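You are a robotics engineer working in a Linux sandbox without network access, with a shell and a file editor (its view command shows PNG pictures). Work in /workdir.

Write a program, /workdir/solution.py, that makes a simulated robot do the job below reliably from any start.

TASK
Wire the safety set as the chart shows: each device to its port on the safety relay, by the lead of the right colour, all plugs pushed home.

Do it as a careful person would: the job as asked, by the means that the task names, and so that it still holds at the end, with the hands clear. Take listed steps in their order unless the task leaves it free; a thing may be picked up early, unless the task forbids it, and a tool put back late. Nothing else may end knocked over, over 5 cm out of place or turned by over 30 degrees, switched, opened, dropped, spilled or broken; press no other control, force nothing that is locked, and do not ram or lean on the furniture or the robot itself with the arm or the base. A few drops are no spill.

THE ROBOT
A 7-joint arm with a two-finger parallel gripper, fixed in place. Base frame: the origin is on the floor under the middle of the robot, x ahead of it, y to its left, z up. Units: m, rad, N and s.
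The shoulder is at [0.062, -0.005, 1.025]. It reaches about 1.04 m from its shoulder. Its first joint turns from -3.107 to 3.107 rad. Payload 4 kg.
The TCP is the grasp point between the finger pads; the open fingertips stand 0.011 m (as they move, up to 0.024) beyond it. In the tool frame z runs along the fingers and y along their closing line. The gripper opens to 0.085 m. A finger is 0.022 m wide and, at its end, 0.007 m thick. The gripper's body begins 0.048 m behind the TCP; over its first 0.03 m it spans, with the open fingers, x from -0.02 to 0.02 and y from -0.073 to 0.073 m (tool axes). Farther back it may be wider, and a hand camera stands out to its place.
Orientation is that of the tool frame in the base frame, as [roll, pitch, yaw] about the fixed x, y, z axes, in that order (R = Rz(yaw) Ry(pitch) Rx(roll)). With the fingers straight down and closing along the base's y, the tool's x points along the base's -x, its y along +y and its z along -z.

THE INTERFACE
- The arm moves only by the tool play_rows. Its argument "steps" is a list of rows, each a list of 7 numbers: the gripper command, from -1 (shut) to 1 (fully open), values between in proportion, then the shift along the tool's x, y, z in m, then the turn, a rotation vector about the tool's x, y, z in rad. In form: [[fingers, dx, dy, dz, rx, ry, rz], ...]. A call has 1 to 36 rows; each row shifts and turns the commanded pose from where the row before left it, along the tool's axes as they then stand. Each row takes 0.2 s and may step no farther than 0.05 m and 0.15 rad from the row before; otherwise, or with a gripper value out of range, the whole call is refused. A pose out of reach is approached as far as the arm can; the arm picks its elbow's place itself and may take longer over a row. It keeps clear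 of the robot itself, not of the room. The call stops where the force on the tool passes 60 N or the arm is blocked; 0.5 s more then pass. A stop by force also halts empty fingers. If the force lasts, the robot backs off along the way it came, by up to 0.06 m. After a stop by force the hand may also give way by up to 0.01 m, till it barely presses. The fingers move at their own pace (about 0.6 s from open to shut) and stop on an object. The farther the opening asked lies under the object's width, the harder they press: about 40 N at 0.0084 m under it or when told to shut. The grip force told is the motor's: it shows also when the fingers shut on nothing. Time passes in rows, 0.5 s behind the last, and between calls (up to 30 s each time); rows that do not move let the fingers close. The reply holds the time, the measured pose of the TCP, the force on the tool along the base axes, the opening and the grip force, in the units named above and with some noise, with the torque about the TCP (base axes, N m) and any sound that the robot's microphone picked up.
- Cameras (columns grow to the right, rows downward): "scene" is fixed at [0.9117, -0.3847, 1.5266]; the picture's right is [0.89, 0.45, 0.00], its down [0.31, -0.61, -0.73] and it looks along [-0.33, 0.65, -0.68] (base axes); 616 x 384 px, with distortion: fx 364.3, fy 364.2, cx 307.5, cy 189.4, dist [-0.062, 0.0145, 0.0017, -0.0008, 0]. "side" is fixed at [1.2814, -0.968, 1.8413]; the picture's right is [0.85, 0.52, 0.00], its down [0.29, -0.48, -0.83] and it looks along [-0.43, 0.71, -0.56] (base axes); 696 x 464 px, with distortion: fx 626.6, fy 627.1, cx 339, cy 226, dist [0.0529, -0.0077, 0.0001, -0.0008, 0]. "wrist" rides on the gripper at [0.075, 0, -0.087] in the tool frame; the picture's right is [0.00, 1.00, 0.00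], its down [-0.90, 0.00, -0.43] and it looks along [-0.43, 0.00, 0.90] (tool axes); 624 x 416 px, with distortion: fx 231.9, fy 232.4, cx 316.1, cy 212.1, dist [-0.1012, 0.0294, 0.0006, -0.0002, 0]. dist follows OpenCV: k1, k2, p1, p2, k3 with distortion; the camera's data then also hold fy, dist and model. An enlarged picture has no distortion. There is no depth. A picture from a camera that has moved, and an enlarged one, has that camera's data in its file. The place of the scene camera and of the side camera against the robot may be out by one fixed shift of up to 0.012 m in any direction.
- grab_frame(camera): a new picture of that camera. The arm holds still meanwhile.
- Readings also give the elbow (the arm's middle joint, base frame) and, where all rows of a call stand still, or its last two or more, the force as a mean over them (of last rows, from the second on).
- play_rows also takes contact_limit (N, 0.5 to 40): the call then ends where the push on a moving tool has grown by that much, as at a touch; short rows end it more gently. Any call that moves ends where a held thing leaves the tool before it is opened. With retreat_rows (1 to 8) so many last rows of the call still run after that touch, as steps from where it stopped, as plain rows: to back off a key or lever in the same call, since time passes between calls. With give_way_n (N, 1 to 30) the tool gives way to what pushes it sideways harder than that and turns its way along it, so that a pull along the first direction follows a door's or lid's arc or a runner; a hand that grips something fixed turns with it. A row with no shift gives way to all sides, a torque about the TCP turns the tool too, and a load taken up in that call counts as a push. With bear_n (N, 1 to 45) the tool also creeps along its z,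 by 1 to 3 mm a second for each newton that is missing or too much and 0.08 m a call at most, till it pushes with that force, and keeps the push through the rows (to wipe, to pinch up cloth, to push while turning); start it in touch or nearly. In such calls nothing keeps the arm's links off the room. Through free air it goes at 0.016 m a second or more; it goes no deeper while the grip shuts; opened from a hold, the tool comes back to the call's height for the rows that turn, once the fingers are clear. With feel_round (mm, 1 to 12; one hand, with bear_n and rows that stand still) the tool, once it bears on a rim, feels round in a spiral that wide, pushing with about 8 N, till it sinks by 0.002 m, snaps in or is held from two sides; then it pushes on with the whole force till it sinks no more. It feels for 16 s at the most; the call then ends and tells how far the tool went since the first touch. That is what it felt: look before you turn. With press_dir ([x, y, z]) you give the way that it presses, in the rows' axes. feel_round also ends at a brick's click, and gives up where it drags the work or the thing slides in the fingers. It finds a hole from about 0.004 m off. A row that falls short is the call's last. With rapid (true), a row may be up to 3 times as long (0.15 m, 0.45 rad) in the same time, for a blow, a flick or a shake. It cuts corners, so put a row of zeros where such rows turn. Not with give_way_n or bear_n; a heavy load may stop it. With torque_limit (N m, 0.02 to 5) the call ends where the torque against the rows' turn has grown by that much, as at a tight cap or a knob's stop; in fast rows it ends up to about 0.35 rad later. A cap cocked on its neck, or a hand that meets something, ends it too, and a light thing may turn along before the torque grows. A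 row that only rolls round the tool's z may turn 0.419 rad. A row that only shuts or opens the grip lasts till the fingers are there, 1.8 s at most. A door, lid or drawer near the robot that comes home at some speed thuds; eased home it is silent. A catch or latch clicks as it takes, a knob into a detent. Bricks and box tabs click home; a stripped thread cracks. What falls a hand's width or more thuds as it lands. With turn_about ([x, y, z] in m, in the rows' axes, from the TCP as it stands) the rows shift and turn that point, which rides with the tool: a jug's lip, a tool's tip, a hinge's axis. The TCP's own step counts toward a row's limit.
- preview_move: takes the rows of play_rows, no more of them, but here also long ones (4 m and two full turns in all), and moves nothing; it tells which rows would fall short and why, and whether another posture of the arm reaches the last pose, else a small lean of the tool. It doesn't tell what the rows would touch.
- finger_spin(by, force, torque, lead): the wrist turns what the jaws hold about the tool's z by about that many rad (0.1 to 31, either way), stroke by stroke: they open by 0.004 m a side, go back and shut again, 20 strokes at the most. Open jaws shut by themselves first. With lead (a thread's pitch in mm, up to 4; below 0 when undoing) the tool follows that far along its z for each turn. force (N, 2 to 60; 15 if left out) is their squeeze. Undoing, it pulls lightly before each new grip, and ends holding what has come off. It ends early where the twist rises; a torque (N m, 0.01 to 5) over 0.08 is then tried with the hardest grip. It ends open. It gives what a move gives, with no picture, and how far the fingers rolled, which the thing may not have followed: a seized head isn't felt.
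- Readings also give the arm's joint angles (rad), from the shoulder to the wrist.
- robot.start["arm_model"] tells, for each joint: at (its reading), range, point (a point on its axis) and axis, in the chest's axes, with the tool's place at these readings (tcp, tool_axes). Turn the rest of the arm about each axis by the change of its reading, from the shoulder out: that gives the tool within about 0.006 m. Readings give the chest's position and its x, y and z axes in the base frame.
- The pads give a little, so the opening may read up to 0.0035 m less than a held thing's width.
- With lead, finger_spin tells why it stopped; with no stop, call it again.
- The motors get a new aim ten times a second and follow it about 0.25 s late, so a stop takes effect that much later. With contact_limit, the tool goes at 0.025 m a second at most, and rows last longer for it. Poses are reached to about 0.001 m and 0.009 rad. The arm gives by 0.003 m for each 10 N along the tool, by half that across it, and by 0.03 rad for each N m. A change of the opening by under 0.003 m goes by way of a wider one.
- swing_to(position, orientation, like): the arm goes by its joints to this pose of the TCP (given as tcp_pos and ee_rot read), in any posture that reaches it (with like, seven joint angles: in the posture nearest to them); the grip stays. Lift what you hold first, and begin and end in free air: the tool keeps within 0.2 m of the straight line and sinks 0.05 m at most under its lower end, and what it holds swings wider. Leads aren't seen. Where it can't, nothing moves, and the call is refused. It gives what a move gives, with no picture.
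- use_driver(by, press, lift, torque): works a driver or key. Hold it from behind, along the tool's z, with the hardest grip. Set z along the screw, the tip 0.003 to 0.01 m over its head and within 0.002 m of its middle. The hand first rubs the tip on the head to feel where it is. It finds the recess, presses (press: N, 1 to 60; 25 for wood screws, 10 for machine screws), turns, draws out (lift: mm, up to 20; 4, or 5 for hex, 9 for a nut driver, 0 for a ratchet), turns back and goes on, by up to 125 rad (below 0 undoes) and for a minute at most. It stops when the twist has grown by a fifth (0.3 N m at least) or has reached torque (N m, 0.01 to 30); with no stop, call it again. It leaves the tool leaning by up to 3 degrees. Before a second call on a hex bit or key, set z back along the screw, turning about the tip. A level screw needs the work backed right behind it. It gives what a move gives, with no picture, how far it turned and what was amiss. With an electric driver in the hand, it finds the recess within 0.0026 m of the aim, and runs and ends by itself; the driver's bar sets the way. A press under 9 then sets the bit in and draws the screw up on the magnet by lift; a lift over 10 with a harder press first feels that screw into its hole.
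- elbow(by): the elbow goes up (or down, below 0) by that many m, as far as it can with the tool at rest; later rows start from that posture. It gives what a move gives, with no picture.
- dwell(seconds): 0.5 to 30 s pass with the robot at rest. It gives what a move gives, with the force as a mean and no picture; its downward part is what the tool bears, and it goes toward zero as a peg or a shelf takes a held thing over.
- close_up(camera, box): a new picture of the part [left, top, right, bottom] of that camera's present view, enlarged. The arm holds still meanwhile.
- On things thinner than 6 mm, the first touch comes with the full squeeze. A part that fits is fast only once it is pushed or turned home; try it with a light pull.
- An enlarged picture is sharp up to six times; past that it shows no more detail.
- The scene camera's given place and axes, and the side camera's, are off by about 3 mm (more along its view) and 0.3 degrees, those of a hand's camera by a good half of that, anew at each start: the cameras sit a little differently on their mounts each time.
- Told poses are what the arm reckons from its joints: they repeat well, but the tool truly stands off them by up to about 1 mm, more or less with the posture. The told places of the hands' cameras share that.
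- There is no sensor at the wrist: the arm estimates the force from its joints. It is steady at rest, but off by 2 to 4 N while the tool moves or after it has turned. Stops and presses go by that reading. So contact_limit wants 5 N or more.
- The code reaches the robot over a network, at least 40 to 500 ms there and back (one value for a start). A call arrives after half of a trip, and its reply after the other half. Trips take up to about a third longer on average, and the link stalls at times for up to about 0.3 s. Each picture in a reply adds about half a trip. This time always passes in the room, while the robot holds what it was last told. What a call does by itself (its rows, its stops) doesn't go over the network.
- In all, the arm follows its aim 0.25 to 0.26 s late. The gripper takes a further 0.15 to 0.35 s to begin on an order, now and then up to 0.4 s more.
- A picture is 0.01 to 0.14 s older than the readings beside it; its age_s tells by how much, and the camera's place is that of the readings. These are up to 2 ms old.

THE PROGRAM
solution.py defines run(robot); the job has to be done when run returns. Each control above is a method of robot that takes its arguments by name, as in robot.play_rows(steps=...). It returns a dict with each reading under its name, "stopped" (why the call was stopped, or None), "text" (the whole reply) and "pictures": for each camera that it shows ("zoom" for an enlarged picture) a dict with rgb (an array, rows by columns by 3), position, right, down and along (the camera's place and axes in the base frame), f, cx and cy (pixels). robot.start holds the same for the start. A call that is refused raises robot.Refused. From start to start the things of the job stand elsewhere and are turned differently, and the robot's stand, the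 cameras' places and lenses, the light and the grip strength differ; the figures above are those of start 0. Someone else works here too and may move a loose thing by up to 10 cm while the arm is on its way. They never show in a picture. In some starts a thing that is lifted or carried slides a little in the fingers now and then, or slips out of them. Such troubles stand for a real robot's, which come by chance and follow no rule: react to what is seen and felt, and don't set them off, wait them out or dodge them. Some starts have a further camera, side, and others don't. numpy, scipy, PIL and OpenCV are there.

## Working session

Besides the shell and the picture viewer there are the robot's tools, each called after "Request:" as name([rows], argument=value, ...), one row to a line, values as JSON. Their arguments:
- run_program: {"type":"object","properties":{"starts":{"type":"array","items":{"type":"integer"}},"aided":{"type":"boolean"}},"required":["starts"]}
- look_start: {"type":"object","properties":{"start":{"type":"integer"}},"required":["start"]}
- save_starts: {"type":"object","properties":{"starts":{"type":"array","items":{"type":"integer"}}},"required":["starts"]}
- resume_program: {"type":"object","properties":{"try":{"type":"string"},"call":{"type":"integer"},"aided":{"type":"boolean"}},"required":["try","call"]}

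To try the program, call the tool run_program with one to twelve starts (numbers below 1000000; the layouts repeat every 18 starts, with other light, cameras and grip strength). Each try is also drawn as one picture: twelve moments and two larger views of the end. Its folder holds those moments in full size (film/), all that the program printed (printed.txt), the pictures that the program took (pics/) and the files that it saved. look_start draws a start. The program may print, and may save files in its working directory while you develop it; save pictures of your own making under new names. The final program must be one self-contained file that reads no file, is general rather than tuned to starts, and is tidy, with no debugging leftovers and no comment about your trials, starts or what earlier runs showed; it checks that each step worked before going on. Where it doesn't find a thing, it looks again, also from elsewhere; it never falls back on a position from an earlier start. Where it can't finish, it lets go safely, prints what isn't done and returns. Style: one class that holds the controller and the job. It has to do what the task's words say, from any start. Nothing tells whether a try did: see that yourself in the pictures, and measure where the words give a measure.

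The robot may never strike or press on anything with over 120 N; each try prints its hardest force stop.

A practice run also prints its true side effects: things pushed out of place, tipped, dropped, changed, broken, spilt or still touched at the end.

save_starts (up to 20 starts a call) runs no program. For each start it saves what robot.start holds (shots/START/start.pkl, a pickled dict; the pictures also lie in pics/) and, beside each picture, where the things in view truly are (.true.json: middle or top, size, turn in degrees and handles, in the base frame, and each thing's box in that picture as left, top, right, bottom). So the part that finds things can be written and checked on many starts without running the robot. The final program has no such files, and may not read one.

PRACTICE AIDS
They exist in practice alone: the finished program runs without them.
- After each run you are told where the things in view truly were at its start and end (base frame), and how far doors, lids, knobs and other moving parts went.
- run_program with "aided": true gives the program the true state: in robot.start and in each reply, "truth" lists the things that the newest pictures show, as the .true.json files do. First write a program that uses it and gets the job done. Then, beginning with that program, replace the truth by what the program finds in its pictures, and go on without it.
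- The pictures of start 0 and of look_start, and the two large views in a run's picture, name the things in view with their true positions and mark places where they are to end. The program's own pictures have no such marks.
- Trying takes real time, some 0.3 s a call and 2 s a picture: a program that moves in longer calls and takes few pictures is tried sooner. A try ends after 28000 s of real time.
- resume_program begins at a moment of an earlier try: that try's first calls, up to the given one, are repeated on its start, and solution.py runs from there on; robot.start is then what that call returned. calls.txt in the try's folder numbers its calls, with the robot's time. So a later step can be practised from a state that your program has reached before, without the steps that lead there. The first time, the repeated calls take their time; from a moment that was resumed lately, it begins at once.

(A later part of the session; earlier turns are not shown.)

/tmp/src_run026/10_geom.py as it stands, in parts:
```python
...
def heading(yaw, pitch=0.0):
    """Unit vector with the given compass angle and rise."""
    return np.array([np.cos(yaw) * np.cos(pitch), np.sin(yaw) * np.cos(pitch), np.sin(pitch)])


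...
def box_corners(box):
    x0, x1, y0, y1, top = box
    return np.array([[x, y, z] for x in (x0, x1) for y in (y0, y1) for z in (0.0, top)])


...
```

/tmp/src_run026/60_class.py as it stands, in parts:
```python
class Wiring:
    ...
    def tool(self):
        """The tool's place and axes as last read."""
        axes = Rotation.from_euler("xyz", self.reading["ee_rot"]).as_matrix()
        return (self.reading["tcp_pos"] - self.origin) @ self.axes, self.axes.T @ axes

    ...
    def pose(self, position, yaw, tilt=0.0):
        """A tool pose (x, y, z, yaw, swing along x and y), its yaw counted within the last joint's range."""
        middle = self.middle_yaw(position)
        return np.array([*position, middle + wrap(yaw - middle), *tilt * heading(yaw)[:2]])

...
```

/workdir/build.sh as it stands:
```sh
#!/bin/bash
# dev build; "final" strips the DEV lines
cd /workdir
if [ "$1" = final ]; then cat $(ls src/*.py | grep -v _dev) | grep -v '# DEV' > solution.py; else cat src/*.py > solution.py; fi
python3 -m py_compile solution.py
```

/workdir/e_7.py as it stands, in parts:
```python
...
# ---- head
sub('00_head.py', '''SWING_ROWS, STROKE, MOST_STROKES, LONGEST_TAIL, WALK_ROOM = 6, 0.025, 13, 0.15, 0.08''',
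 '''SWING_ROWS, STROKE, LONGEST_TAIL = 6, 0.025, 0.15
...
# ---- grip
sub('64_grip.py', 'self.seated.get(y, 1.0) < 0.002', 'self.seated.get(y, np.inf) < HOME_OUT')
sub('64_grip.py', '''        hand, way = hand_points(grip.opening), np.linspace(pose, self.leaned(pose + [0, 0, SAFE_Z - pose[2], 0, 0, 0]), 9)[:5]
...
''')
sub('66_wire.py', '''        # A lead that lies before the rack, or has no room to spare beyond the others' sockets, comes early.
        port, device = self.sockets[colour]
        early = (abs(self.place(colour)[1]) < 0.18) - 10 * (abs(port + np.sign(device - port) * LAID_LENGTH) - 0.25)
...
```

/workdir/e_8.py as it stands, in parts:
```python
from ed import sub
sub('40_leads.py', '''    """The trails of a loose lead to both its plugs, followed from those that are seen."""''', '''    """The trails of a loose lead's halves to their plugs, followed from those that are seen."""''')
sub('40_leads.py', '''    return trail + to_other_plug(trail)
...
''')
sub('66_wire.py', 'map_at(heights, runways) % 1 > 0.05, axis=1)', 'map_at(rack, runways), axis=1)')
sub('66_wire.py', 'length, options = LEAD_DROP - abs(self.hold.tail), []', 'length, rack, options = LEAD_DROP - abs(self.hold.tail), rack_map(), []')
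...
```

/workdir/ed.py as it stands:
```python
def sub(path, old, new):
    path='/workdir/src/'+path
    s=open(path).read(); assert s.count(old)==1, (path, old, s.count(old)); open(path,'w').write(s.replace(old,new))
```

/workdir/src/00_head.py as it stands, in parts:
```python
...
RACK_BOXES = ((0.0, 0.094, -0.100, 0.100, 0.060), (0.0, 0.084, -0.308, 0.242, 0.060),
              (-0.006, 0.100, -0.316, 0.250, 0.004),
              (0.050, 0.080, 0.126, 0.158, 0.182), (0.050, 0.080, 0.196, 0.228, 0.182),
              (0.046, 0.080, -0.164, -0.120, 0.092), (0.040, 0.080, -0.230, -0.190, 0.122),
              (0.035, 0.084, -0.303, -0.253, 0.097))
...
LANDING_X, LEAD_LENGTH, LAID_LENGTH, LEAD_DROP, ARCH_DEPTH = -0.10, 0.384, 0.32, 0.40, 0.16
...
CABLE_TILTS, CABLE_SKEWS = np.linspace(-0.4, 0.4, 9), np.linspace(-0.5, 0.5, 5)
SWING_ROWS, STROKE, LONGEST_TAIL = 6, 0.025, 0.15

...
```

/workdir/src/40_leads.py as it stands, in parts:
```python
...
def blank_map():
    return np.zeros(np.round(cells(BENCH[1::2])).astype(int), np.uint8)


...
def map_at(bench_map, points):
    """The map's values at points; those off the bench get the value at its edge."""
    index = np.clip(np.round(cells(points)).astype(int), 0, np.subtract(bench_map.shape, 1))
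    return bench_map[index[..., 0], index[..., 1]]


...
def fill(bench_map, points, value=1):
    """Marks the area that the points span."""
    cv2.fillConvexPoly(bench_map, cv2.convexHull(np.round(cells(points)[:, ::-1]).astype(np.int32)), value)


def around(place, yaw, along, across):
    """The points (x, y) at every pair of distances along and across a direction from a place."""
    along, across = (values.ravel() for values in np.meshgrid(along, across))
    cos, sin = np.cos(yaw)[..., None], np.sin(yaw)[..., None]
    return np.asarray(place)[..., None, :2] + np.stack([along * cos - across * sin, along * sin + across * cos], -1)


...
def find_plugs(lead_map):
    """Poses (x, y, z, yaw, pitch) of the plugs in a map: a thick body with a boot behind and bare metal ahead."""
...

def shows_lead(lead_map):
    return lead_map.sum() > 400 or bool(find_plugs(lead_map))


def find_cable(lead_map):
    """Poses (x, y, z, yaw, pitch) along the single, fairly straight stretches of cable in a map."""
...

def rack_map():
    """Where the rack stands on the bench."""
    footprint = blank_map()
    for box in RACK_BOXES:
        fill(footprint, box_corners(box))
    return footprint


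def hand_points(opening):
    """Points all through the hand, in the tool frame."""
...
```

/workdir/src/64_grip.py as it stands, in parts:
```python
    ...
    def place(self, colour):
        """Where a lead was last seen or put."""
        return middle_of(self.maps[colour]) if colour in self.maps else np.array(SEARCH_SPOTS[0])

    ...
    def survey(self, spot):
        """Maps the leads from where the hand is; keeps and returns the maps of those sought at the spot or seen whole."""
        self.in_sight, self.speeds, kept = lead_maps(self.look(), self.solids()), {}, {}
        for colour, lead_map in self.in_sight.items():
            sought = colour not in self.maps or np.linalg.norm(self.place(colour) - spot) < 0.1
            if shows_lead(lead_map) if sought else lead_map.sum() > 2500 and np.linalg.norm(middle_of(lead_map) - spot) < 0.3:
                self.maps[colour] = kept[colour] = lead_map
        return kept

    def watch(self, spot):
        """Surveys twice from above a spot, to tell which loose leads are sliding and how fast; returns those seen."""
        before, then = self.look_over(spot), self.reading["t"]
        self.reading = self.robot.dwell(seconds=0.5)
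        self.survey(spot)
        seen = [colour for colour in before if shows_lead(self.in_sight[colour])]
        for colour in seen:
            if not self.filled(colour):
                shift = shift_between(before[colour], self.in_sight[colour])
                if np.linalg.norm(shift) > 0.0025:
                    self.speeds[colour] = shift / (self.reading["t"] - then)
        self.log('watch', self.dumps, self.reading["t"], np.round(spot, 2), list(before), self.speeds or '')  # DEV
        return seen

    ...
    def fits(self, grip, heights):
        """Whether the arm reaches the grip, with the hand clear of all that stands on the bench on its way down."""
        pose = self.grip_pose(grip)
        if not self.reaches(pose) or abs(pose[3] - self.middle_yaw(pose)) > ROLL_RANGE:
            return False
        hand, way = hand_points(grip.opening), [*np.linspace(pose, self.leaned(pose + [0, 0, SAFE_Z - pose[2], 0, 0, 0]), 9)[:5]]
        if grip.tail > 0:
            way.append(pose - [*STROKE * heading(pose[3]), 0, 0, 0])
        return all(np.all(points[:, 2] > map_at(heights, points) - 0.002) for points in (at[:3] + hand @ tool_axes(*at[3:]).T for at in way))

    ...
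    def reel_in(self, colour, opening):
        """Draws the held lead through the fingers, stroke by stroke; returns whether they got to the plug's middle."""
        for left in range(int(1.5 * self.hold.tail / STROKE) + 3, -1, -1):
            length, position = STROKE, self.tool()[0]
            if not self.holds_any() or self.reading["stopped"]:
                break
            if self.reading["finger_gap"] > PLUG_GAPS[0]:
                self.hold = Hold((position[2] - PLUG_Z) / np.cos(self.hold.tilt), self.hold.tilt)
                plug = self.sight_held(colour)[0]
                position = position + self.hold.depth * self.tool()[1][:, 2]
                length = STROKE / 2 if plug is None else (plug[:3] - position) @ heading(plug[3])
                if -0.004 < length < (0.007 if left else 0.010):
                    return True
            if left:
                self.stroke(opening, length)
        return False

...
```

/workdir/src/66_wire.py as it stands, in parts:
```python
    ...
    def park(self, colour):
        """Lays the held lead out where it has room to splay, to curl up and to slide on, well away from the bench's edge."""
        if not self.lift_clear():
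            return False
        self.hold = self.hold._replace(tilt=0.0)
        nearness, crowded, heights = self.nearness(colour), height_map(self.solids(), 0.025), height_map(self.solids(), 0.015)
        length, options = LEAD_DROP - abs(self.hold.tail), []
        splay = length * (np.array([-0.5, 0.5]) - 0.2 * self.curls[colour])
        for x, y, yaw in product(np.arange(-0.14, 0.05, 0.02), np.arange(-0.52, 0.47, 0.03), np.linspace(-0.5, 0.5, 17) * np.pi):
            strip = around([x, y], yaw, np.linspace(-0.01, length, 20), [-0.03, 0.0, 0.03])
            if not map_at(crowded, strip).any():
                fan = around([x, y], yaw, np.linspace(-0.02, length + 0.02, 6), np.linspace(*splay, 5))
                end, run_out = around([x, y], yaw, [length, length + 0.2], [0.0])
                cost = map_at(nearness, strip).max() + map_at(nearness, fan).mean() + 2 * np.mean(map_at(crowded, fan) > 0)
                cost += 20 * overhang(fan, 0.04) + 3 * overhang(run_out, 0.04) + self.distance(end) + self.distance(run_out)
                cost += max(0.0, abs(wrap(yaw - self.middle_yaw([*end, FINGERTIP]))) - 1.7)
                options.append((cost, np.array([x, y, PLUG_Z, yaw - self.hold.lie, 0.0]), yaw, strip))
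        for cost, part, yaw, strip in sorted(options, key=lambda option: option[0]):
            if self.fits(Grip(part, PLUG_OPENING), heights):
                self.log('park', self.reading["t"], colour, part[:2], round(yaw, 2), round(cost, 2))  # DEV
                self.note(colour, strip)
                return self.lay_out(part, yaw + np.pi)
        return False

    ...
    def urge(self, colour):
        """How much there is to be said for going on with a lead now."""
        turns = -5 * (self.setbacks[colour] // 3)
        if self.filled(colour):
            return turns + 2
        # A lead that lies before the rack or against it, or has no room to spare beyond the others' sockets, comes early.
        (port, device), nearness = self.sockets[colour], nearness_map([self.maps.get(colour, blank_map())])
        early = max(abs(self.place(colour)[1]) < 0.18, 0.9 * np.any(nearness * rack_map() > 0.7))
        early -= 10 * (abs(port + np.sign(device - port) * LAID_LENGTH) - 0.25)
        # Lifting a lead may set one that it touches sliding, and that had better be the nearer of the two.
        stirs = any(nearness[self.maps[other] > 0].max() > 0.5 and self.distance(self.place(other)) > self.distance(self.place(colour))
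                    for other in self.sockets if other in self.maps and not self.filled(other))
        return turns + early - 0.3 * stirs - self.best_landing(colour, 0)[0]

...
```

View /workdir/pics/m.png

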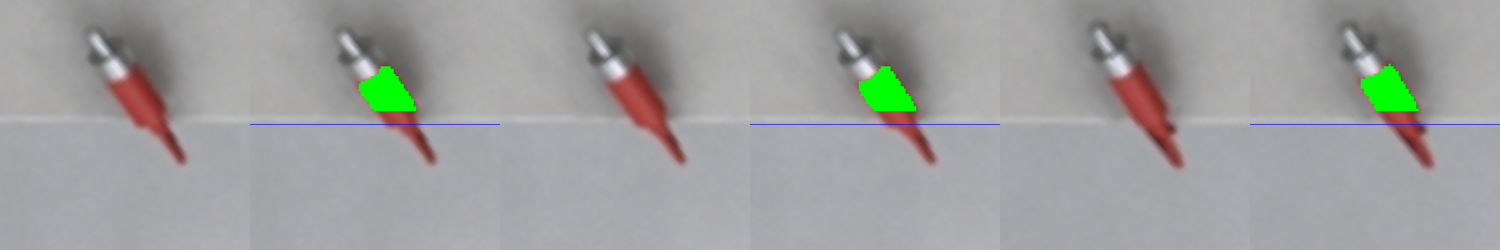

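```bash
cd /workdir; python3 - <<'EOF'
from ed import sub
sub('64_grip.py', "if shows_lead(lead_map) if sought", "if lead_map.sum() > 400 if sought")
sub('64_grip.py', "if shows_lead(self.in_sight[colour])]", "if self.in_sight[colour].sum() > 400]")
sub('40_leads.py', """def shows_lead(lead_map):
    return lead_map.sum() > 400 or bool(find_plugs(lead_map))


""", "")
sub('40_leads.py', '''def rack_map():
    """Where the rack stands on the bench."""
    footprint = blank_map()
    for box in RACK_BOXES:
        fill(footprint, box_corners(box))
    return footprint


''', "")
sub('66_wire.py', """        # A lead that lies before the rack or against it, or has no room to spare beyond the others' sockets, comes early.
""", """        # A lead that lies before the rack, or has no room to spare beyond the others' sockets, comes early.
""")
sub('66_wire.py', """        early = max(abs(self.place(colour)[1]) < 0.18, 0.9 * np.any(nearness * rack_map() > 0.7))
        early -= 10 * (abs(port + np.sign(device - port) * LAID_LENGTH) - 0.25)
""", """        early = 2 * (abs(self.place(colour)[1]) < 0.18) - 10 * (abs(port + np.sign(device - port) * LAID_LENGTH) - 0.25)
""")
sub('66_wire.py', """            return turns + 2
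""", """            return turns + 3
""")
sub('66_wire.py', """            if not map_at(crowded, strip).any():
                fan = around([x, y], yaw, np.linspace(-0.02, length + 0.02, 6), np.linspace(*splay, 5))
                end, run_out = around([x, y], yaw, [length, length + 0.2], [0.0])
""", """            end, run_out = around([x, y], yaw, [length, length + 0.2], [0.0])
            if not map_at(crowded, [*strip, *np.linspace([LANDING_X, end[1]], end, 8)]).any():
                fan = around([x, y], yaw, np.linspace(-0.02, length + 0.02, 6), np.linspace(*splay, 5))
""")
sub('64_grip.py', '''        """Draws the held lead through the fingers, stroke by stroke; returns whether they got to the plug's middle."""
        for left in range(int(1.5 * self.hold.tail / STROKE) + 3, -1, -1):
            length, position = STROKE, self.tool()[0]
''', '''        """Draws the held lead through the fingers; returns whether they got to the plug's middle.

        The strokes get longer, as a lead may slip back a good part of each.
        """
        most = int(1.2 * self.hold.tail / STROKES[0]) + 4
        for done in range(most + 1):
            length, position, left = np.interp(done, (0, 3), STROKES), self.tool()[0], done < most
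''')
sub('64_grip.py', "length = STROKE / 2 if plug is None", "length = STROKES[0] / 2 if plug is None")
sub('64_grip.py', "way.append(pose - [*STROKE * heading(pose[3]), 0, 0, 0])", "way.append(pose - [*STROKES[1] * heading(pose[3]), 0, 0, 0])")
sub('00_head.py', "SWING_ROWS, STROKE, LONGEST_TAIL = 6, 0.025, 0.15", "SWING_ROWS, STROKES, LONGEST_TAIL = 6, (0.025, 0.043), 0.15")
EOF
./build.sh; python3 chk.py 150 | grep -v "unused local"; python3 t28.py | tail -9; python3 t19.py 26 teth 80 54 72 69 87 105 57 55 56
```

```text
unused globals set()
undefined attrs {'__dict__'}
unused {'aim_at', 'saved'}
long lines [(470, 153), (891, 160), (1121, 182), (1432, 207), (1441, 284), (1442, 288), (1444, 193), (1459, 190)]
98 o park 0 red [-0.1   0.11] 1.57 1.46
54 o park 0 red [-0.1   0.11] 1.57 1.54
54 ob park 0 red [-0.14  0.38] 0.0 1.6
69 or park 0 yellow [-0.1   0.14] 1.57 1.59
69 orb park 0 yellow [-0.14  0.44] -0.39 1.59
69 orbg park 0 yellow [-0.14  0.44] -0.39 1.59
56 orby park 0 green [-0.14 -0.52] 0.0 2.28
56 orby park 0 green [-0.14  0.44] 0.0 2.21
56 or park 0 blue [-0.14  0.41] 0.0 2.63
33 10
```

View /workdir/pics/m.png

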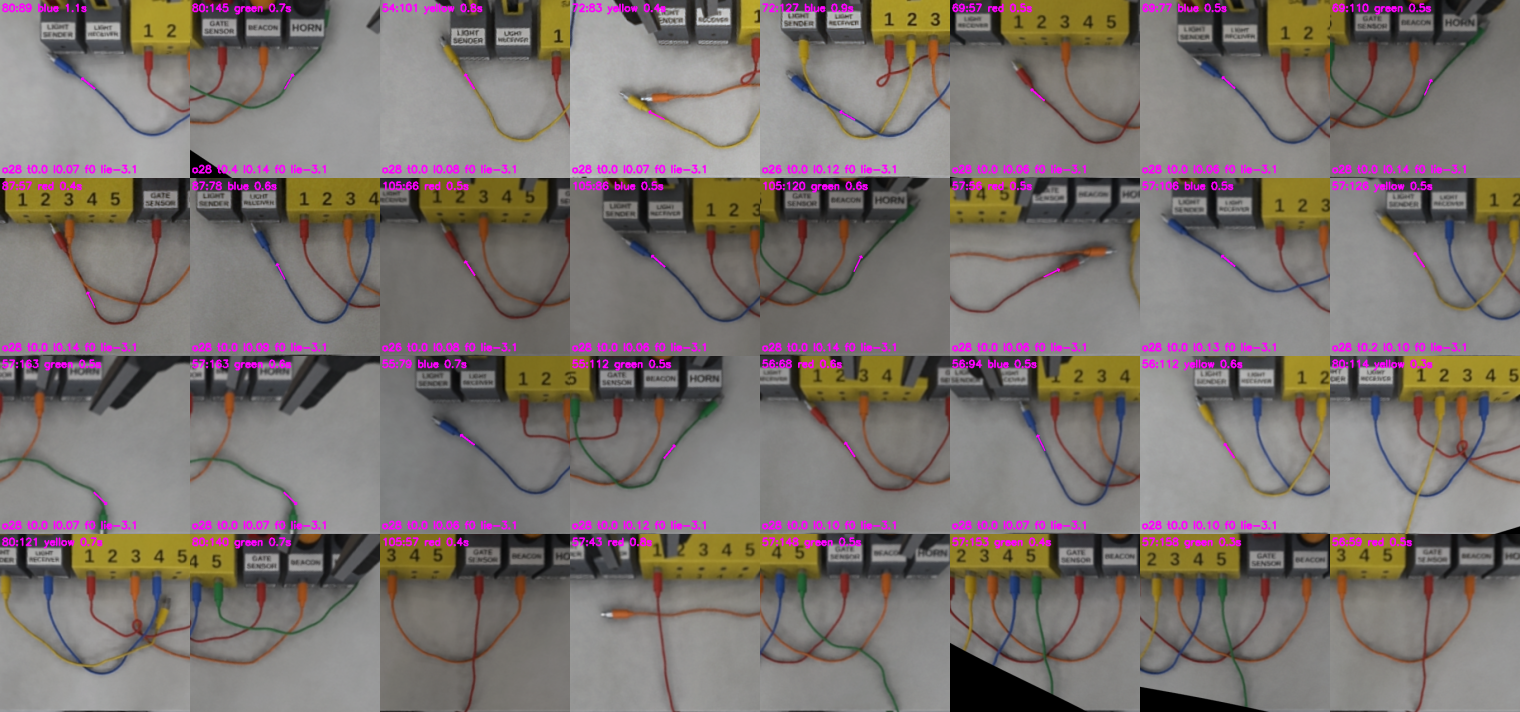

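```bash
cd /workdir; ./build.sh
```

```text
(no output)
```

Request:
run_program(starts=[116,134,90,108,123,141,75,74,73,86,82,88], aided=true)

```text
start 116: the program ran to its end; ended at 1398 s after 690 calls; force stops 0; side effects: none; picture: runs/028_start116/film.png
truly, at the start (base frame, m): yellow lead middle [0.801, 0.065, 0.743]; yellow plug middle [0.795, 0.178, 0.748], turned -12.0 degrees; yellow plug middle [0.849, 0.167, 0.748], turned -12.0 degrees; blue lead middle [0.199, 0.694, 0.743]; blue plug middle [0.265, 0.786, 0.748], turned -50.0 degrees; blue plug middle [0.301, 0.743, 0.748], turned -50.0 degrees; red lead middle [0.363, 0.568, 0.747]; red plug middle [0.399, 0.605, 0.748], turned -8.0 degrees; red plug middle [0.454, 0.597, 0.748], turned -8.0 degrees; orange lead middle [0.398, 0.266, 0.743]; orange plug middle [0.258, 0.403, 0.748], turned -139.0 degrees; orange plug middle [0.54, 0.131, 0.748], turned 51.0 degrees; green lead middle [0.805, -0.013, 0.745]; green plug middle [0.875, 0.076, 0.748], turned -53.0 degrees; green plug middle [0.91, 0.032, 0.748], turned -52.0 degrees; wiring chart middle [0.697, 0.471, 0.873], turned -52.0 degrees
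truly, at the end (base frame, m): yellow lead middle [0.938, 0.338, 0.743]; yellow plug middle [0.966, 0.451, 0.748], turned -30.0 degrees; yellow plug middle [1.03, 0.407, 0.748], turned -37.0 degrees; blue lead middle [0.33, 0.283, 0.759]; blue plug middle [0.338, 0.416, 0.778], turned -45.0 degrees; blue plug middle [0.464, 0.29, 0.778], turned -45.0 degrees; red lead middle [0.45, 0.267, 0.778]; red plug middle [0.539, 0.215, 0.778], turned -45.0 degrees; red plug middle [0.387, 0.365, 0.778], turned 136.0 degrees; orange lead middle [0.451, 0.173, 0.757]; orange plug middle [0.587, 0.167, 0.778], turned 134.0 degrees; orange plug middle [0.438, 0.315, 0.778], turned 136.0 degrees; green lead middle [0.495, 0.126, 0.759]; green plug middle [0.489, 0.264, 0.778], turned -45.0 degrees; green plug middle [0.635, 0.119, 0.778], turned -45.0 degrees; wiring chart middle [0.697, 0.471, 0.873], turned -52.0 degrees
Not wired: yellow

start 134: the program ran to its end; ended at 904 s after 437 calls; force stops 0; side effects: none; picture: runs/028_start134/film.png
truly, at the start (base frame, m): yellow lead middle [0.801, 0.065, 0.743]; yellow plug middle [0.795, 0.178, 0.748], turned -12.0 degrees; yellow plug middle [0.849, 0.167, 0.748], turned -12.0 degrees; blue lead middle [0.199, 0.694, 0.743]; blue plug middle [0.265, 0.786, 0.748], turned -50.0 degrees; blue plug middle [0.301, 0.743, 0.748], turned -50.0 degrees; red lead middle [0.363, 0.568, 0.747]; red plug middle [0.454, 0.597, 0.748], turned -8.0 degrees; orange lead middle [0.398, 0.266, 0.743]; orange plug middle [0.258, 0.403, 0.748], turned -139.0 degrees; orange plug middle [0.54, 0.131, 0.748], turned 51.0 degrees; green lead middle [0.805, -0.013, 0.745]; green plug middle [0.875, 0.076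, 0.748], turned -53.0 degrees; green plug middle [0.91, 0.032, 0.748], turned -52.0 degrees
truly, at the end (base frame, m): yellow lead middle [0.282, 0.332, 0.76]; yellow plug middle [0.288, 0.465, 0.778], turned -45.0 degrees; yellow plug middle [0.413, 0.341, 0.778], turned -45.0 degrees; blue lead middle [0.332, 0.282, 0.759]; blue plug middle [0.338, 0.416, 0.778], turned -45.0 degrees; blue plug middle [0.464, 0.29, 0.778], turned -45.0 degrees; red lead middle [0.432, 0.27, 0.777]; red plug middle [0.387, 0.366, 0.778], turned 135.0 degrees; red plug middle [0.539, 0.215, 0.778], turned -45.0 degrees; orange lead middle [0.448, 0.176, 0.757]; orange plug middle [0.587, 0.167, 0.778], turned 134.0 degrees; orange plug middle [0.438, 0.315, 0.778], turned 135.0 degrees; green lead middle [0.495, 0.125, 0.762]; green plug middle [0.635, 0.119, 0.778], turned 135.0 degrees; green plug middle [0.489, 0.264, 0.778], turned 135.0 degrees; wiring chart middle [0.697, 0.471, 0.873], turned -52.0 degrees
All leads are wired and pushed home.

start 90: the program ran to its end; ended at 878 s after 436 calls; force stops 0; side effects: none; picture: runs/028_start90/film.png
truly, at the start (base frame, m): yellow lead middle [0.587, 0.078, 0.743]; yellow plug middle [0.689, 0.126, 0.748], turned -79.0 degrees; yellow plug middle [0.7, 0.072, 0.748], turned -79.0 degrees; blue lead middle [0.224, 0.701, 0.743]; blue plug middle [0.29, 0.793, 0.748], turned -50.0 degrees; blue plug middle [0.326, 0.75, 0.748], turned -50.0 degrees; red lead middle [0.379, 0.609, 0.744]; red plug middle [0.45, 0.668, 0.748], turned -39.0 degrees; red plug middle [0.493, 0.632, 0.748], turned -39.0 degrees; orange lead middle [0.4, 0.344, 0.743]; orange plug middle [0.245, 0.464, 0.748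], turned -133.0 degrees; orange plug middle [0.556, 0.226, 0.748], turned 58.0 degrees; green lead middle [0.851, -0.004, 0.743]; green plug middle [0.858, 0.109, 0.748], turned -18.0 degrees; green plug middle [0.91, 0.092, 0.748], turned -18.0 degrees
truly, at the end (base frame, m): yellow lead middle [0.317, 0.367, 0.76]; yellow plug middle [0.324, 0.501, 0.778], turned -45.0 degrees; yellow plug middle [0.448, 0.376, 0.778], turned -45.0 degrees; blue lead middle [0.366, 0.319, 0.758]; blue plug middle [0.373, 0.451, 0.778], turned -45.0 degrees; blue plug middle [0.499, 0.325, 0.778], turned -45.0 degrees; red lead middle [0.43, 0.272, 0.758]; red plug middle [0.423, 0.402, 0.778], turned -45.0 degrees; red plug middle [0.574, 0.25, 0.778], turned -45.0 degrees; orange lead middle [0.486, 0.211, 0.755]; orange plug middle [0.474, 0.351, 0.778], turned 103.0 degrees; orange plug middle [0.622, 0.202, 0.777], turned 139.0 degrees; green lead middle [0.529, 0.163, 0.759]; green plug middle [0.524, 0.3, 0.778], turned -45.0 degrees; green plug middle [0.67, 0.154, 0.778], turned -45.0 degrees; wiring chart middle [0.789, 0.442, 0.873], turned -36.0 degrees
All leads are wired and pushed home.

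start 108: the program ran to its end; ended at 914 s after 451 calls; force stops 0; side effects: none; picture: runs/028_start108/film.png
truly, at the start (base frame, m): yellow lead middle [0.587, 0.078, 0.743]; yellow plug middle [0.689, 0.126, 0.748], turned -79.0 degrees; yellow plug middle [0.7, 0.072, 0.748], turned -79.0 degrees; blue lead middle [0.224, 0.7, 0.743]; blue plug middle [0.29, 0.793, 0.748], turned -50.0 degrees; blue plug middle [0.326, 0.75, 0.748], turned -50.0 degrees; red lead middle [0.379, 0.609, 0.744]; red plug middle [0.45, 0.667, 0.748], turned -39.0 degrees; red plug middle [0.493, 0.632, 0.748], turned -39.0 degrees; orange lead middle [0.4, 0.344, 0.743]; orange plug middle [0.245, 0.464, 0.748], turned -133.0 degrees; orange plug middle [0.556, 0.226, 0.748], turned 58.0 degrees; green lead middle [0.851, -0.005, 0.743]; green plug middle [0.858, 0.109, 0.748], turned -18.0 degrees; green plug middle [0.91, 0.092, 0.748], turned -18.0 degrees
truly, at the end (base frame, m): yellow lead middle [0.317, 0.367, 0.76]; yellow plug middle [0.324, 0.501, 0.778], turned -45.0 degrees; yellow plug middle [0.448, 0.376, 0.778], turned -45.0 degrees; blue lead middle [0.367, 0.318, 0.759]; blue plug middle [0.373, 0.451, 0.778], turned -45.0 degrees; blue plug middle [0.499, 0.325, 0.778], turned -45.0 degrees; red lead middle [0.437, 0.29, 0.763]; red plug middle [0.574, 0.25, 0.778], turned -45.0 degrees; red plug middle [0.423, 0.402, 0.778], turned -45.0 degrees; orange lead middle [0.485, 0.211, 0.757]; orange plug middle [0.622, 0.202, 0.778], turned 134.0 degrees; orange plug middle [0.474, 0.351, 0.778], turned 135.0 degrees; green lead middle [0.531, 0.161, 0.759]; green plug middle [0.525, 0.3, 0.778], turned -45.0 degrees; green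 plug middle [0.67, 0.154, 0.778], turned -45.0 degrees; wiring chart middle [0.789, 0.442, 0.873], turned -36.0 degrees
All leads are wired and pushed home.

start 123: the program ran to its end; ended at 714 s after 388 calls; force stops 0; side effects: none; picture: runs/028_start123/film.png
truly, at the start (base frame, m): yellow lead middle [0.769, 0.214, 0.745]; yellow plug middle [0.755, 0.321, 0.748], turned -47.0 degrees; yellow plug middle [0.793, 0.281, 0.748], turned -47.0 degrees; blue lead middle [0.146, 0.703, 0.743]; blue plug middle [0.251, 0.746, 0.748], turned -82.0 degrees; blue plug middle [0.259, 0.691, 0.748], turned -82.0 degrees; red lead middle [0.279, 0.628, 0.743]; red plug middle [0.352, 0.713, 0.748], turned -55.0 degrees; red plug middle [0.384, 0.668, 0.748], turned -55.0 degrees; orange lead middle [0.467, 0.245, 0.743]; orange plug middle [0.313, 0.366, 0.748], turned -133.0 degrees; orange plug middle [0.623, 0.127, 0.748], turned 58.0 degrees; green lead middle [0.735, -0.039, 0.743]; green plug middle [0.821, 0.035, 0.748], turned -64.0 degrees; green plug middle [0.846, -0.015, 0.748], turned -64.0 degrees
truly, at the end (base frame, m): yellow lead middle [0.336, 0.36, 0.764]; yellow plug middle [0.324, 0.501, 0.778], turned -45.0 degrees; yellow plug middle [0.448, 0.376, 0.778], turned -45.0 degrees; blue lead middle [0.366, 0.318, 0.759]; blue plug middle [0.373, 0.451, 0.778], turned -45.0 degrees; blue plug middle [0.499, 0.325, 0.778], turned -45.0 degrees; red lead middle [0.434, 0.261, 0.758]; red plug middle [0.423, 0.402, 0.778], turned -45.0 degrees; red plug middle [0.574, 0.25, 0.778], turned -45.0 degrees; orange lead middle [0.484, 0.212, 0.756]; orange plug middle [0.622, 0.202, 0.778], turned 135.0 degrees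; orange plug middle [0.474, 0.351, 0.778], turned 135.0 degrees; green lead middle [0.529, 0.162, 0.759]; green plug middle [0.525, 0.3, 0.778], turned -45.0 degrees; green plug middle [0.67, 0.154, 0.778], turned -45.0 degrees
All leads are wired and pushed home.

start 141: the program ran to its end; ended at 936 s after 457 calls; force stops 0; side effects: none; picture: runs/028_start141/film.png
truly, at the start (base frame, m): yellow lead middle [0.769, 0.214, 0.745]; yellow plug middle [0.755, 0.321, 0.748], turned -47.0 degrees; yellow plug middle [0.793, 0.281, 0.748], turned -47.0 degrees; blue lead middle [0.146, 0.703, 0.743]; blue plug middle [0.251, 0.746, 0.748], turned -82.0 degrees; blue plug middle [0.259, 0.691, 0.748], turned -82.0 degrees; red lead middle [0.279, 0.628, 0.743]; red plug middle [0.352, 0.713, 0.748], turned -55.0 degrees; red plug middle [0.384, 0.668, 0.748], turned -55.0 degrees; orange lead middle [0.467, 0.245, 0.743]; orange plug middle [0.313, 0.366, 0.748], turned -133.0 degrees; orange plug middle [0.623, 0.127, 0.748], turned 58.0 degrees; green lead middle [0.735, -0.039, 0.743]; green plug middle [0.821, 0.035, 0.748], turned -64.0 degrees; green plug middle [0.846, -0.015, 0.748], turned -64.0 degrees
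truly, at the end (base frame, m): yellow lead middle [0.337, 0.36, 0.763]; yellow plug middle [0.324, 0.501, 0.778], turned -45.0 degrees; yellow plug middle [0.448, 0.376, 0.778], turned -45.0 degrees; blue lead middle [0.367, 0.318, 0.759]; blue plug middle [0.373, 0.451, 0.778], turned -45.0 degrees; blue plug middle [0.499, 0.325, 0.778], turned -45.0 degrees; red lead middle [0.434, 0.261, 0.758]; red plug middle [0.423, 0.402, 0.778], turned -45.0 degrees; red plug middle [0.574, 0.25, 0.778], turned -45.0 degrees; orange lead middle [0.484, 0.211, 0.756]; orange plug middle [0.622, 0.202, 0.778], turned 135.0 degrees; orange plug middle [0.474, 0.351, 0.778], turned 136.0 degrees; green lead middle [0.529, 0.163, 0.759]; green plug middle [0.525, 0.3, 0.778], turned -45.0 degrees; green plug middle [0.67, 0.154, 0.778], turned -45.0 degrees
All leads are wired and pushed home.

start 75: the program ran to its end; ended at 785 s after 399 calls; force stops 0; side effects: none; picture: runs/028_start75/film.png
truly, at the start (base frame, m): yellow lead middle [0.613, 0.039, 0.743]; yellow plug middle [0.667, 0.138, 0.748], turned -43.0 degrees; yellow plug middle [0.708, 0.1, 0.748], turned -43.0 degrees; blue lead middle [0.11, 0.664, 0.743]; blue plug middle [0.138, 0.773, 0.748], turned -28.0 degrees; blue plug middle [0.186, 0.747, 0.748], turned -28.0 degrees; red lead middle [0.288, 0.655, 0.743]; red plug middle [0.328, 0.761, 0.748], turned -35.0 degrees; red plug middle [0.373, 0.729, 0.748], turned -35.0 degrees; orange lead middle [0.444, 0.32, 0.743]; orange plug middle [0.302, 0.455, 0.748], turned -139.0 degrees; orange plug middle [0.587, 0.186, 0.748], turned 52.0 degrees; green lead middle [0.889, 0.049, 0.743]; green plug middle [0.885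, 0.162, 0.748], turned -12.0 degrees; green plug middle [0.939, 0.151, 0.748], turned -12.0 degrees
truly, at the end (base frame, m): yellow lead middle [0.282, 0.402, 0.76]; yellow plug middle [0.288, 0.536, 0.778], turned -45.0 degrees; yellow plug middle [0.413, 0.412, 0.778], turned -45.0 degrees; blue lead middle [0.332, 0.353, 0.758]; blue plug middle [0.338, 0.486, 0.778], turned -45.0 degrees; blue plug middle [0.464, 0.361, 0.778], turned -45.0 degrees; red lead middle [0.398, 0.297, 0.757]; red plug middle [0.388, 0.437, 0.778], turned -45.0 degrees; red plug middle [0.538, 0.285, 0.777], turned -45.0 degrees; orange lead middle [0.449, 0.247, 0.756]; orange plug middle [0.587, 0.238, 0.778], turned 134.0 degrees; orange plug middle [0.438, 0.386, 0.778], turned 135.0 degrees; green lead middle [0.494, 0.198, 0.759]; green plug middle [0.489, 0.335, 0.778], turned -45.0 degrees; green plug middle [0.635, 0.189, 0.778], turned -45.0 degrees; wiring chart middle [0.715, 0.536, 0.873], turned -36.0 degrees
All leads are wired and pushed home.

start 74: the program ran to its end; ended at 734 s after 403 calls; force stops 0; side effects: none; picture: runs/028_start74/film.png
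truly, at the start (base frame, m): yellow lead middle [0.58, -0.416, 0.743]; yellow plug middle [0.678, -0.36, 0.748], turned -75.0 degrees; yellow plug middle [0.693, -0.414, 0.748], turned -75.0 degrees; blue lead middle [0.365, 0.387, 0.743]; blue plug middle [0.476, 0.41, 0.748], turned -92.0 degrees; blue plug middle [0.474, 0.355, 0.748], turned -92.0 degrees; red lead middle [0.56, 0.295, 0.743]; red plug middle [0.667, 0.329, 0.748], turned -87.0 degrees; red plug middle [0.67, 0.273, 0.748], turned -87.0 degrees; orange lead middle [0.387, -0.03, 0.743]; orange plug middle [0.39, 0.166, 0.748], turned 174.0 degrees; orange plug middle [0.387, -0.226, 0.748], turned 5.0 degrees; green lead middle [0.503, -0.485, 0.743]; green plug middle [0.617, -0.494, 0.748], turned -104.0 degrees; green plug middle [0.598, -0.545, 0.748], turned -111.0 degrees; wiring chart middle [0.732, -0.019, 0.873], turned -89.0 degrees
truly, at the end (base frame, m): yellow lead middle [0.384, 0.085, 0.76]; yellow plug middle [0.483, 0.175, 0.778], turned -90.0 degrees; yellow plug middle [0.483, -0.001, 0.778], turned -90.0 degrees; blue lead middle [0.384, 0.014, 0.758]; blue plug middle [0.483, 0.105, 0.778], turned -89.0 degrees; blue plug middle [0.483, -0.073, 0.778], turned -90.0 degrees; red lead middle [0.396, -0.084, 0.758]; red plug middle [0.483, 0.035, 0.778], turned -89.0 degrees; red plug middle [0.483, -0.179, 0.778], turned -90.0 degrees; orange lead middle [0.395, -0.13, 0.757]; orange plug middle [0.483, -0.037, 0.778], turned 89.0 degrees; orange plug middle [0.483, -0.247, 0.778], turned -91.0 degrees; green lead middle [0.389, -0.211, 0.759]; green plug middle [0.483, -0.109, 0.778], turned -89.0 degrees; green plug middle [0.483, -0.315, 0.778], turned -90.0 degrees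; wiring chart middle [0.732, -0.019, 0.873], turned -89.0 degrees
All leads are wired and pushed home.

start 73: the program ran to its end; ended at 1077 s after 582 calls; force stops 0; side effects: none; picture: runs/028_start73/film.png
truly, at the start (base frame, m): yellow lead middle [0.418, -0.279, 0.743]; yellow plug middle [0.531, -0.274, 0.748], turned -102.0 degrees; yellow plug middle [0.519, -0.328, 0.748], turned -102.0 degrees; blue lead middle [0.38, 0.488, 0.743]; blue plug middle [0.493, 0.484, 0.748], turned -106.0 degrees; blue plug middle [0.478, 0.431, 0.748], turned -106.0 degrees; red lead middle [0.531, 0.398, 0.743]; red plug middle [0.644, 0.425, 0.748], turned -103.0 degrees; red plug middle [0.631, 0.371, 0.748], turned -103.0 degrees; orange lead middle [0.388, 0.097, 0.743]; orange plug middle [0.397, 0.293, 0.748], turned 172.0 degrees; orange plug middle [0.382, -0.098, 0.748], turned 3.0 degrees; green lead middle [0.445, -0.492, 0.743]; green plug middle [0.535, -0.423, 0.748], turned -67.0 degrees; green plug middle [0.557, -0.474, 0.748], turned -67.0 degrees; wiring chart middle [0.777, -0.079, 0.873], turned -94.0 degrees
truly, at the end (base frame, m): yellow lead middle [0.384, 0.187, 0.76]; yellow plug middle [0.483, 0.275, 0.778], turned -90.0 degrees; yellow plug middle [0.483, 0.099, 0.778], turned -90.0 degrees; blue lead middle [0.384, 0.117, 0.759]; blue plug middle [0.483, 0.205, 0.778], turned -90.0 degrees; blue plug middle [0.483, 0.027, 0.778], turned -90.0 degrees; red lead middle [0.45, -0.001, 0.777]; red plug middle [0.483, -0.079, 0.778], turned -90.0 degrees; red plug middle [0.483, 0.135, 0.778], turned -89.0 degrees; orange lead middle [0.391, -0.045, 0.759]; orange plug middle [0.483, -0.147, 0.778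], turned 90.0 degrees; orange plug middle [0.483, 0.063, 0.778], turned 90.0 degrees; green lead middle [0.388, -0.112, 0.762]; green plug middle [0.483, -0.009, 0.778], turned -90.0 degrees; green plug middle [0.483, -0.215, 0.778], turned -90.0 degrees; wiring chart middle [0.777, -0.079, 0.873], turned -94.0 degrees
All leads are wired and pushed home.

start 86: the program ran to its end; ended at 727 s after 382 calls; force stops 0; side effects: none; picture: runs/028_start86/film.png
truly, at the start (base frame, m): yellow lead middle [0.647, 0.049, 0.743]; yellow plug middle [0.692, 0.152, 0.748], turned -38.0 degrees; yellow plug middle [0.736, 0.118, 0.748], turned -38.0 degrees; blue lead middle [0.032, 0.653, 0.743]; blue plug middle [0.127, 0.715, 0.748], turned -71.0 degrees; blue plug middle [0.145, 0.662, 0.748], turned -71.0 degrees; red lead middle [0.151, 0.446, 0.743]; red plug middle [0.142, 0.558, 0.748], turned -10.0 degrees; red plug middle [0.197, 0.548, 0.748], turned -10.0 degrees; orange lead middle [0.307, 0.302, 0.743]; orange plug middle [0.143, 0.409, 0.748], turned -128.0 degrees; orange plug middle [0.472, 0.197, 0.748], turned 62.0 degrees; green lead middle [0.662, -0.109, 0.743]; green plug middle [0.685, 0.002, 0.748], turned -26.0 degrees; green plug middle [0.734, -0.022, 0.748], turned -26.0 degrees
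truly, at the end (base frame, m): yellow lead middle [0.249, 0.367, 0.759]; yellow plug middle [0.253, 0.501, 0.778], turned -45.0 degrees; yellow plug middle [0.377, 0.376, 0.778], turned -44.0 degrees; blue lead middle [0.295, 0.319, 0.759]; blue plug middle [0.303, 0.451, 0.778], turned -45.0 degrees; blue plug middle [0.428, 0.325, 0.778], turned -45.0 degrees; red lead middle [0.363, 0.262, 0.757]; red plug middle [0.352, 0.402, 0.778], turned -45.0 degrees; red plug middle [0.503, 0.25, 0.778], turned -45.0 degrees; orange lead middle [0.414, 0.211, 0.756]; orange plug middle [0.551, 0.202, 0.778], turned 133.0 degrees; orange plug middle [0.403, 0.351, 0.778], turned 135.0 degrees; green lead middle [0.458, 0.162, 0.76]; green plug middle [0.454, 0.3, 0.778], turned -45.0 degrees; green plug middle [0.6, 0.154, 0.778], turned -45.0 degrees; wiring chart middle [0.755, 0.423, 0.873], turned -58.0 degrees
All leads are wired and pushed home.

start 82: the program ran to its end; ended at 952 s after 460 calls; force stops 0; side effects: none; picture: runs/028_start82/film.png
truly, at the start (base frame, m): yellow lead middle [0.588, 0.128, 0.743]; yellow plug middle [0.635, 0.23, 0.748], turned -39.0 degrees; yellow plug middle [0.678, 0.195, 0.748], turned -39.0 degrees; blue lead middle [0.18, 0.755, 0.743]; blue plug middle [0.272, 0.816, 0.748], turned -65.0 degrees; blue plug middle [0.295, 0.766, 0.748], turned -65.0 degrees; red lead middle [0.103, 0.596, 0.743]; red plug middle [0.146, 0.7, 0.748], turned -37.0 degrees; red plug middle [0.19, 0.667, 0.748], turned -37.0 degrees; orange lead middle [0.368, 0.332, 0.743]; orange plug middle [0.231, 0.472, 0.748], turned -141.0 degrees; orange plug middle [0.507, 0.194, 0.748], turned 50.0 degrees; green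 lead middle [0.701, 0.054, 0.743]; green plug middle [0.742, 0.16, 0.748], turned -36.0 degrees; green plug middle [0.787, 0.128, 0.748], turned -36.0 degrees
truly, at the end (base frame, m): yellow lead middle [0.212, 0.473, 0.758]; yellow plug middle [0.218, 0.607, 0.778], turned -45.0 degrees; yellow plug middle [0.342, 0.482, 0.778], turned -45.0 degrees; blue lead middle [0.272, 0.428, 0.761]; blue plug middle [0.267, 0.557, 0.778], turned 135.0 degrees; blue plug middle [0.393, 0.431, 0.778], turned 135.0 degrees; red lead middle [0.33, 0.366, 0.757]; red plug middle [0.317, 0.508, 0.778], turned -45.0 degrees; red plug middle [0.468, 0.356, 0.778], turned -45.0 degrees; orange lead middle [0.379, 0.317, 0.757]; orange plug middle [0.368, 0.457, 0.778], turned -45.0 degrees; orange plug middle [0.516, 0.308, 0.778], turned 135.0 degrees; green lead middle [0.424, 0.267, 0.759]; green plug middle [0.419, 0.406, 0.778], turned -45.0 degrees; green plug middle [0.564, 0.26, 0.778], turned -45.0 degrees; wiring chart middle [0.696, 0.549, 0.873], turned -37.0 degrees
All leads are wired and pushed home.

start 88: the program ran to its end; ended at 927 s after 466 calls; force stops 0; side effects: none; picture: runs/028_start88/film.png
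truly, at the start (base frame, m): yellow lead middle [0.634, -0.067, 0.745]; yellow plug middle [0.644, 0.046, 0.748], turned -19.0 degrees; yellow plug middle [0.696, 0.028, 0.748], turned -21.0 degrees; blue lead middle [0.137, 0.572, 0.743]; blue plug middle [0.147, 0.685, 0.748], turned -19.0 degrees; blue plug middle [0.199, 0.666, 0.748], turned -19.0 degrees; red lead middle [0.133, 0.435, 0.743]; red plug middle [0.189, 0.533, 0.748], turned -44.0 degrees; red plug middle [0.229, 0.494, 0.748], turned -44.0 degrees; orange lead middle [0.395, 0.251, 0.743]; orange plug middle [0.301, 0.423, 0.748], turned -156.0 degrees; orange plug middle [0.492, 0.081, 0.748], turned 34.0 degrees; green lead middle [0.725, -0.059, 0.743]; green plug middle [0.819, 0.005, 0.748], turned -70.0 degrees; green plug middle [0.838, -0.048, 0.748], turned -71.0 degrees
truly, at the end (base frame, m): yellow lead middle [0.283, 0.33, 0.761]; yellow plug middle [0.288, 0.465, 0.778], turned -45.0 degrees; yellow plug middle [0.413, 0.341, 0.778], turned -45.0 degrees; blue lead middle [0.331, 0.283, 0.759]; blue plug middle [0.338, 0.416, 0.778], turned -45.0 degrees; blue plug middle [0.464, 0.29, 0.778], turned -45.0 degrees; red lead middle [0.399, 0.227, 0.758]; red plug middle [0.539, 0.215, 0.778], turned 135.0 degrees; red plug middle [0.387, 0.366, 0.778], turned 135.0 degrees; orange lead middle [0.45, 0.176, 0.755]; orange plug middle [0.438, 0.315, 0.778], turned -44.0 degrees; orange plug middle [0.587, 0.167, 0.778], turned 137.0 degrees; green lead middle [0.494, 0.127, 0.759]; green plug middle [0.489, 0.264, 0.778], turned -45.0 degrees; green plug middle [0.635, 0.119, 0.778], turned -45.0 degrees; wiring chart middle [0.732, 0.416, 0.873], turned -54.0 degrees
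All leads are wired and pushed home.
```

```bash
cd /workdir; W=190 ./L 028 116 | head -40; grep "^T " runs/028_start116/log.txt | cut -c1-150 | head -16
```

```text
 TOUCH [[0.0, 0.0, 0.81, 0.0, 0.0], [0.0, 0.0, 0.0, 0.0, 0.92], [1.0, 0.0, 0.0, 0.0, 0.0], [0.0, 1.0, 0.0,  [[0.49, 0.98, 0.65, 0.56, 0.53], [0.77, 0.49, 0.51, 0.98, 0.42], [0.98, 0.45, 0.61
107 orange: pick(-0.08,0.19,1.6 c0.1) #28 first(-0.1 -0.21 1.0 0.0) h2. push-0.8
187 orange: pick(-0.10,0.10,1.1 c-1.0) #38 second(0.0) h1.1 push-0.8
247 red: pick(0.07,0.28,4.6 t0.2 cable-0.192 lie-5.3) park([-0.1 0.11] 1.57 1.46)
327 red: pick(-0.11,0.21,2.9 c0.7) #58 first(-0.1 -0.142 1.0 0.0) h1.7 push-0.3
420 red: pick(-0.10,-0.14,2.1 c-1.0) #68 second(0.072) h13.5 push-0.7
495 blue: pick(0.19,0.40,-0.1 t0.2 c1.0) #78 first(-0.1 -0.036 1.0 0.0) h-1. push-1.2
562 blue: NOGRIP pull(-0.036) !!586  heard: pop first(-0.1 -0.036 1.0 0.45) h-1.7 push-1.0
628 blue: NOGRIP pull(-0.036) !!652  heard: pop first(-0.1 -0.036 1.0 0.9) h0.6 push-1.1
698 blue: NOGRIP pull(-0.036) !!721  heard: pop first(-0.1 -0.036 1.0 1.35) h0. push-0.9
763 green: pick(0.12,-0.48,-0.1 t0.4 c-1.0) #107 first(-0.1 -0.072 -1.0 0.0) h-0.6 push-0.4 slide#112yellow:[0.0067,0.0015]
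832 yellow: NOGRIP
841 green: NOGRIP pull(-0.072) !!863  heard: pop first(-0.1 -0.072 -1.0 0.45) h0.2 push-1.1
906 green: pick(-0.10,-0.23,5.7 cable0.084 c1.0) ~3.1 ~2.7 ~15.3 h12.5 ~15.0 h-0.3 second(-0.278) h-0.5 push-0.9
969 yellow: NOGRIP
980 yellow: NOGRIP
993 blue: NOGRIP pull(-0.036) !!1016  heard: pop first(-0.1 -0.036 1.0 1.8) h0.7 push-0.8
1058 blue: pick(-0.09,0.24,1.2 c-0.5) #152 second(0.142) h2.5 push-1.1
1112 yellow: NOGRIP
1125 yellow: NOGRIP
1138 yellow: NOGRIP
1150 yellow: NOGRIP
1162 yellow: NOGRIP
1175 yellow: NOGRIP
1187 yellow: NOGRIP
1198 yellow: NOGRIP
1211 yellow: NOGRIP
1223 yellow: NOGRIP
1236 yellow: NOGRIP
1248 yellow: NOGRIP
1260 yellow: NOGRIP
1271 yellow: NOGRIP
1284 yellow: NOGRIP
1296 yellow: NOGRIP
1308 yellow: NOGRIP
1320 yellow: NOGRIP
1333 yellow: NOGRIP
1345 yellow: NOGRIP
1357 yellow: NOGRIP
1371 yellow: NOGRIP
T 19 89.4 y0.14,-0.35 y0.17,-0.39 b0.19,0.46 b0.19,0.40 r0.16,0.23 r0.19,0.19 o-0.08,0.19 o-0.08,-0.20 g0.12,-0.48 g0.12,-0.53
T 31 172.1 y0.14,-0.35 y0.17,-0.39 b0.19,0.46 b0.19,0.40 r0.16,0.23 r0.19,0.19 o-0.02,-0.21 o-0.10,0.10 g0.12,-0.48 g0.12,-0.53
T 41 232.3 y0.14,-0.35 y0.17,-0.39 b0.19,0.46 b0.19,0.40 r0.16,0.23 r0.19,0.19 o-0.02,-0.21 o-0.02,0.00 g0.12,-0.48 g0.12,-0.53
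T 49 304.4 y0.14,-0.35 y0.17,-0.39 b0.19,0.46 b0.19,0.40 r-0.12,0.22 r-0.12,0.27 o-0.02,-0.21 o-0.02,0.00 g0.12,-0.48 g0.12,-0.53
T 61 402.4 y0.14,-0.35 y0.17,-0.39 b0.19,0.46 b0.19,0.40 r-0.02,-0.14 r-0.10,-0.13 o-0.02,-0.21 o-0.02,0.00 g0.12,-0.48 g0.12,-0.53
T 71 477.8 y0.14,-0.35 y0.17,-0.39 b0.19,0.46 b0.19,0.40 r-0.02,-0.14 r-0.02,0.07 o-0.02,-0.21 o-0.02,0.00 g0.12,-0.48 g0.12,-0.53
T 81 556.2 y0.14,-0.35 y0.17,-0.39 b-0.25,0.01 b-0.02,-0.03 r-0.02,-0.14 r-0.02,0.07 o-0.02,-0.21 o-0.02,0.00 g0.12,-0.48 g0.12,-0.53
T 88 622.0 y0.14,-0.35 y0.17,-0.39 b-0.25,-0.00 b-0.02,-0.03 r-0.02,-0.14 r-0.02,0.07 o-0.02,-0.21 o-0.02,0.00 g0.12,-0.48 g0.12,-0.53
T 95 692.0 y0.14,-0.35 y0.17,-0.39 b-0.25,-0.01 b-0.02,-0.03 r-0.02,-0.14 r-0.02,0.07 o-0.02,-0.21 o-0.02,0.00 g0.12,-0.48 g0.12,-0.53
T 102 756.4 y0.14,-0.35 y0.17,-0.39 b-0.25,-0.00 b-0.02,-0.03 r-0.02,-0.14 r-0.02,0.07 o-0.02,-0.21 o-0.02,0.00 g0.12,-0.48 g0.12,-0.53
T 110 826.5 y0.37,-0.30 y0.38,-0.36 b-0.25,-0.00 b-0.02,-0.03 r-0.02,-0.14 r-0.02,0.07 o-0.02,-0.21 o-0.02,0.00 g-0.02,-0.07 g-0.25,-0.12
T 113 835.6 y0.44,-0.28 y0.46,-0.35 b-0.25,-0.00 b-0.02,-0.03 r-0.02,-0.14 r-0.02,0.07 o-0.02,-0.21 o-0.02,0.00 g-0.02,-0.07 g-0.25,-0.12
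T 120 899.5 y0.45,-0.28 y0.47,-0.35 b-0.25,-0.00 b-0.02,-0.03 r-0.02,-0.14 r-0.02,0.07 o-0.02,-0.21 o-0.02,0.00 g-0.02,-0.07 g-0.04,-0.28
T 130 963.4 y0.45,-0.28 y0.47,-0.35 b-0.25,-0.00 b-0.02,-0.03 r-0.02,-0.14 r-0.02,0.07 o-0.02,-0.21 o-0.02,0.00 g-0.02,-0.07 g-0.02,-0.28
T 135 977.1 y0.45,-0.28 y0.47,-0.35 b-0.25,-0.00 b-0.02,-0.03 r-0.02,-0.14 r-0.02,0.07 o-0.02,-0.21 o-0.02,0.00 g-0.02,-0.07 g-0.02,-0.28
T 140 989.1 y0.45,-0.28 y0.47,-0.35 b-0.25,-0.00 b-0.02,-0.03 r-0.02,-0.14 r-0.02,0.07 o-0.02,-0.21 o-0.02,0.00 g-0.02,-0.07 g-0.02,-0.28
```

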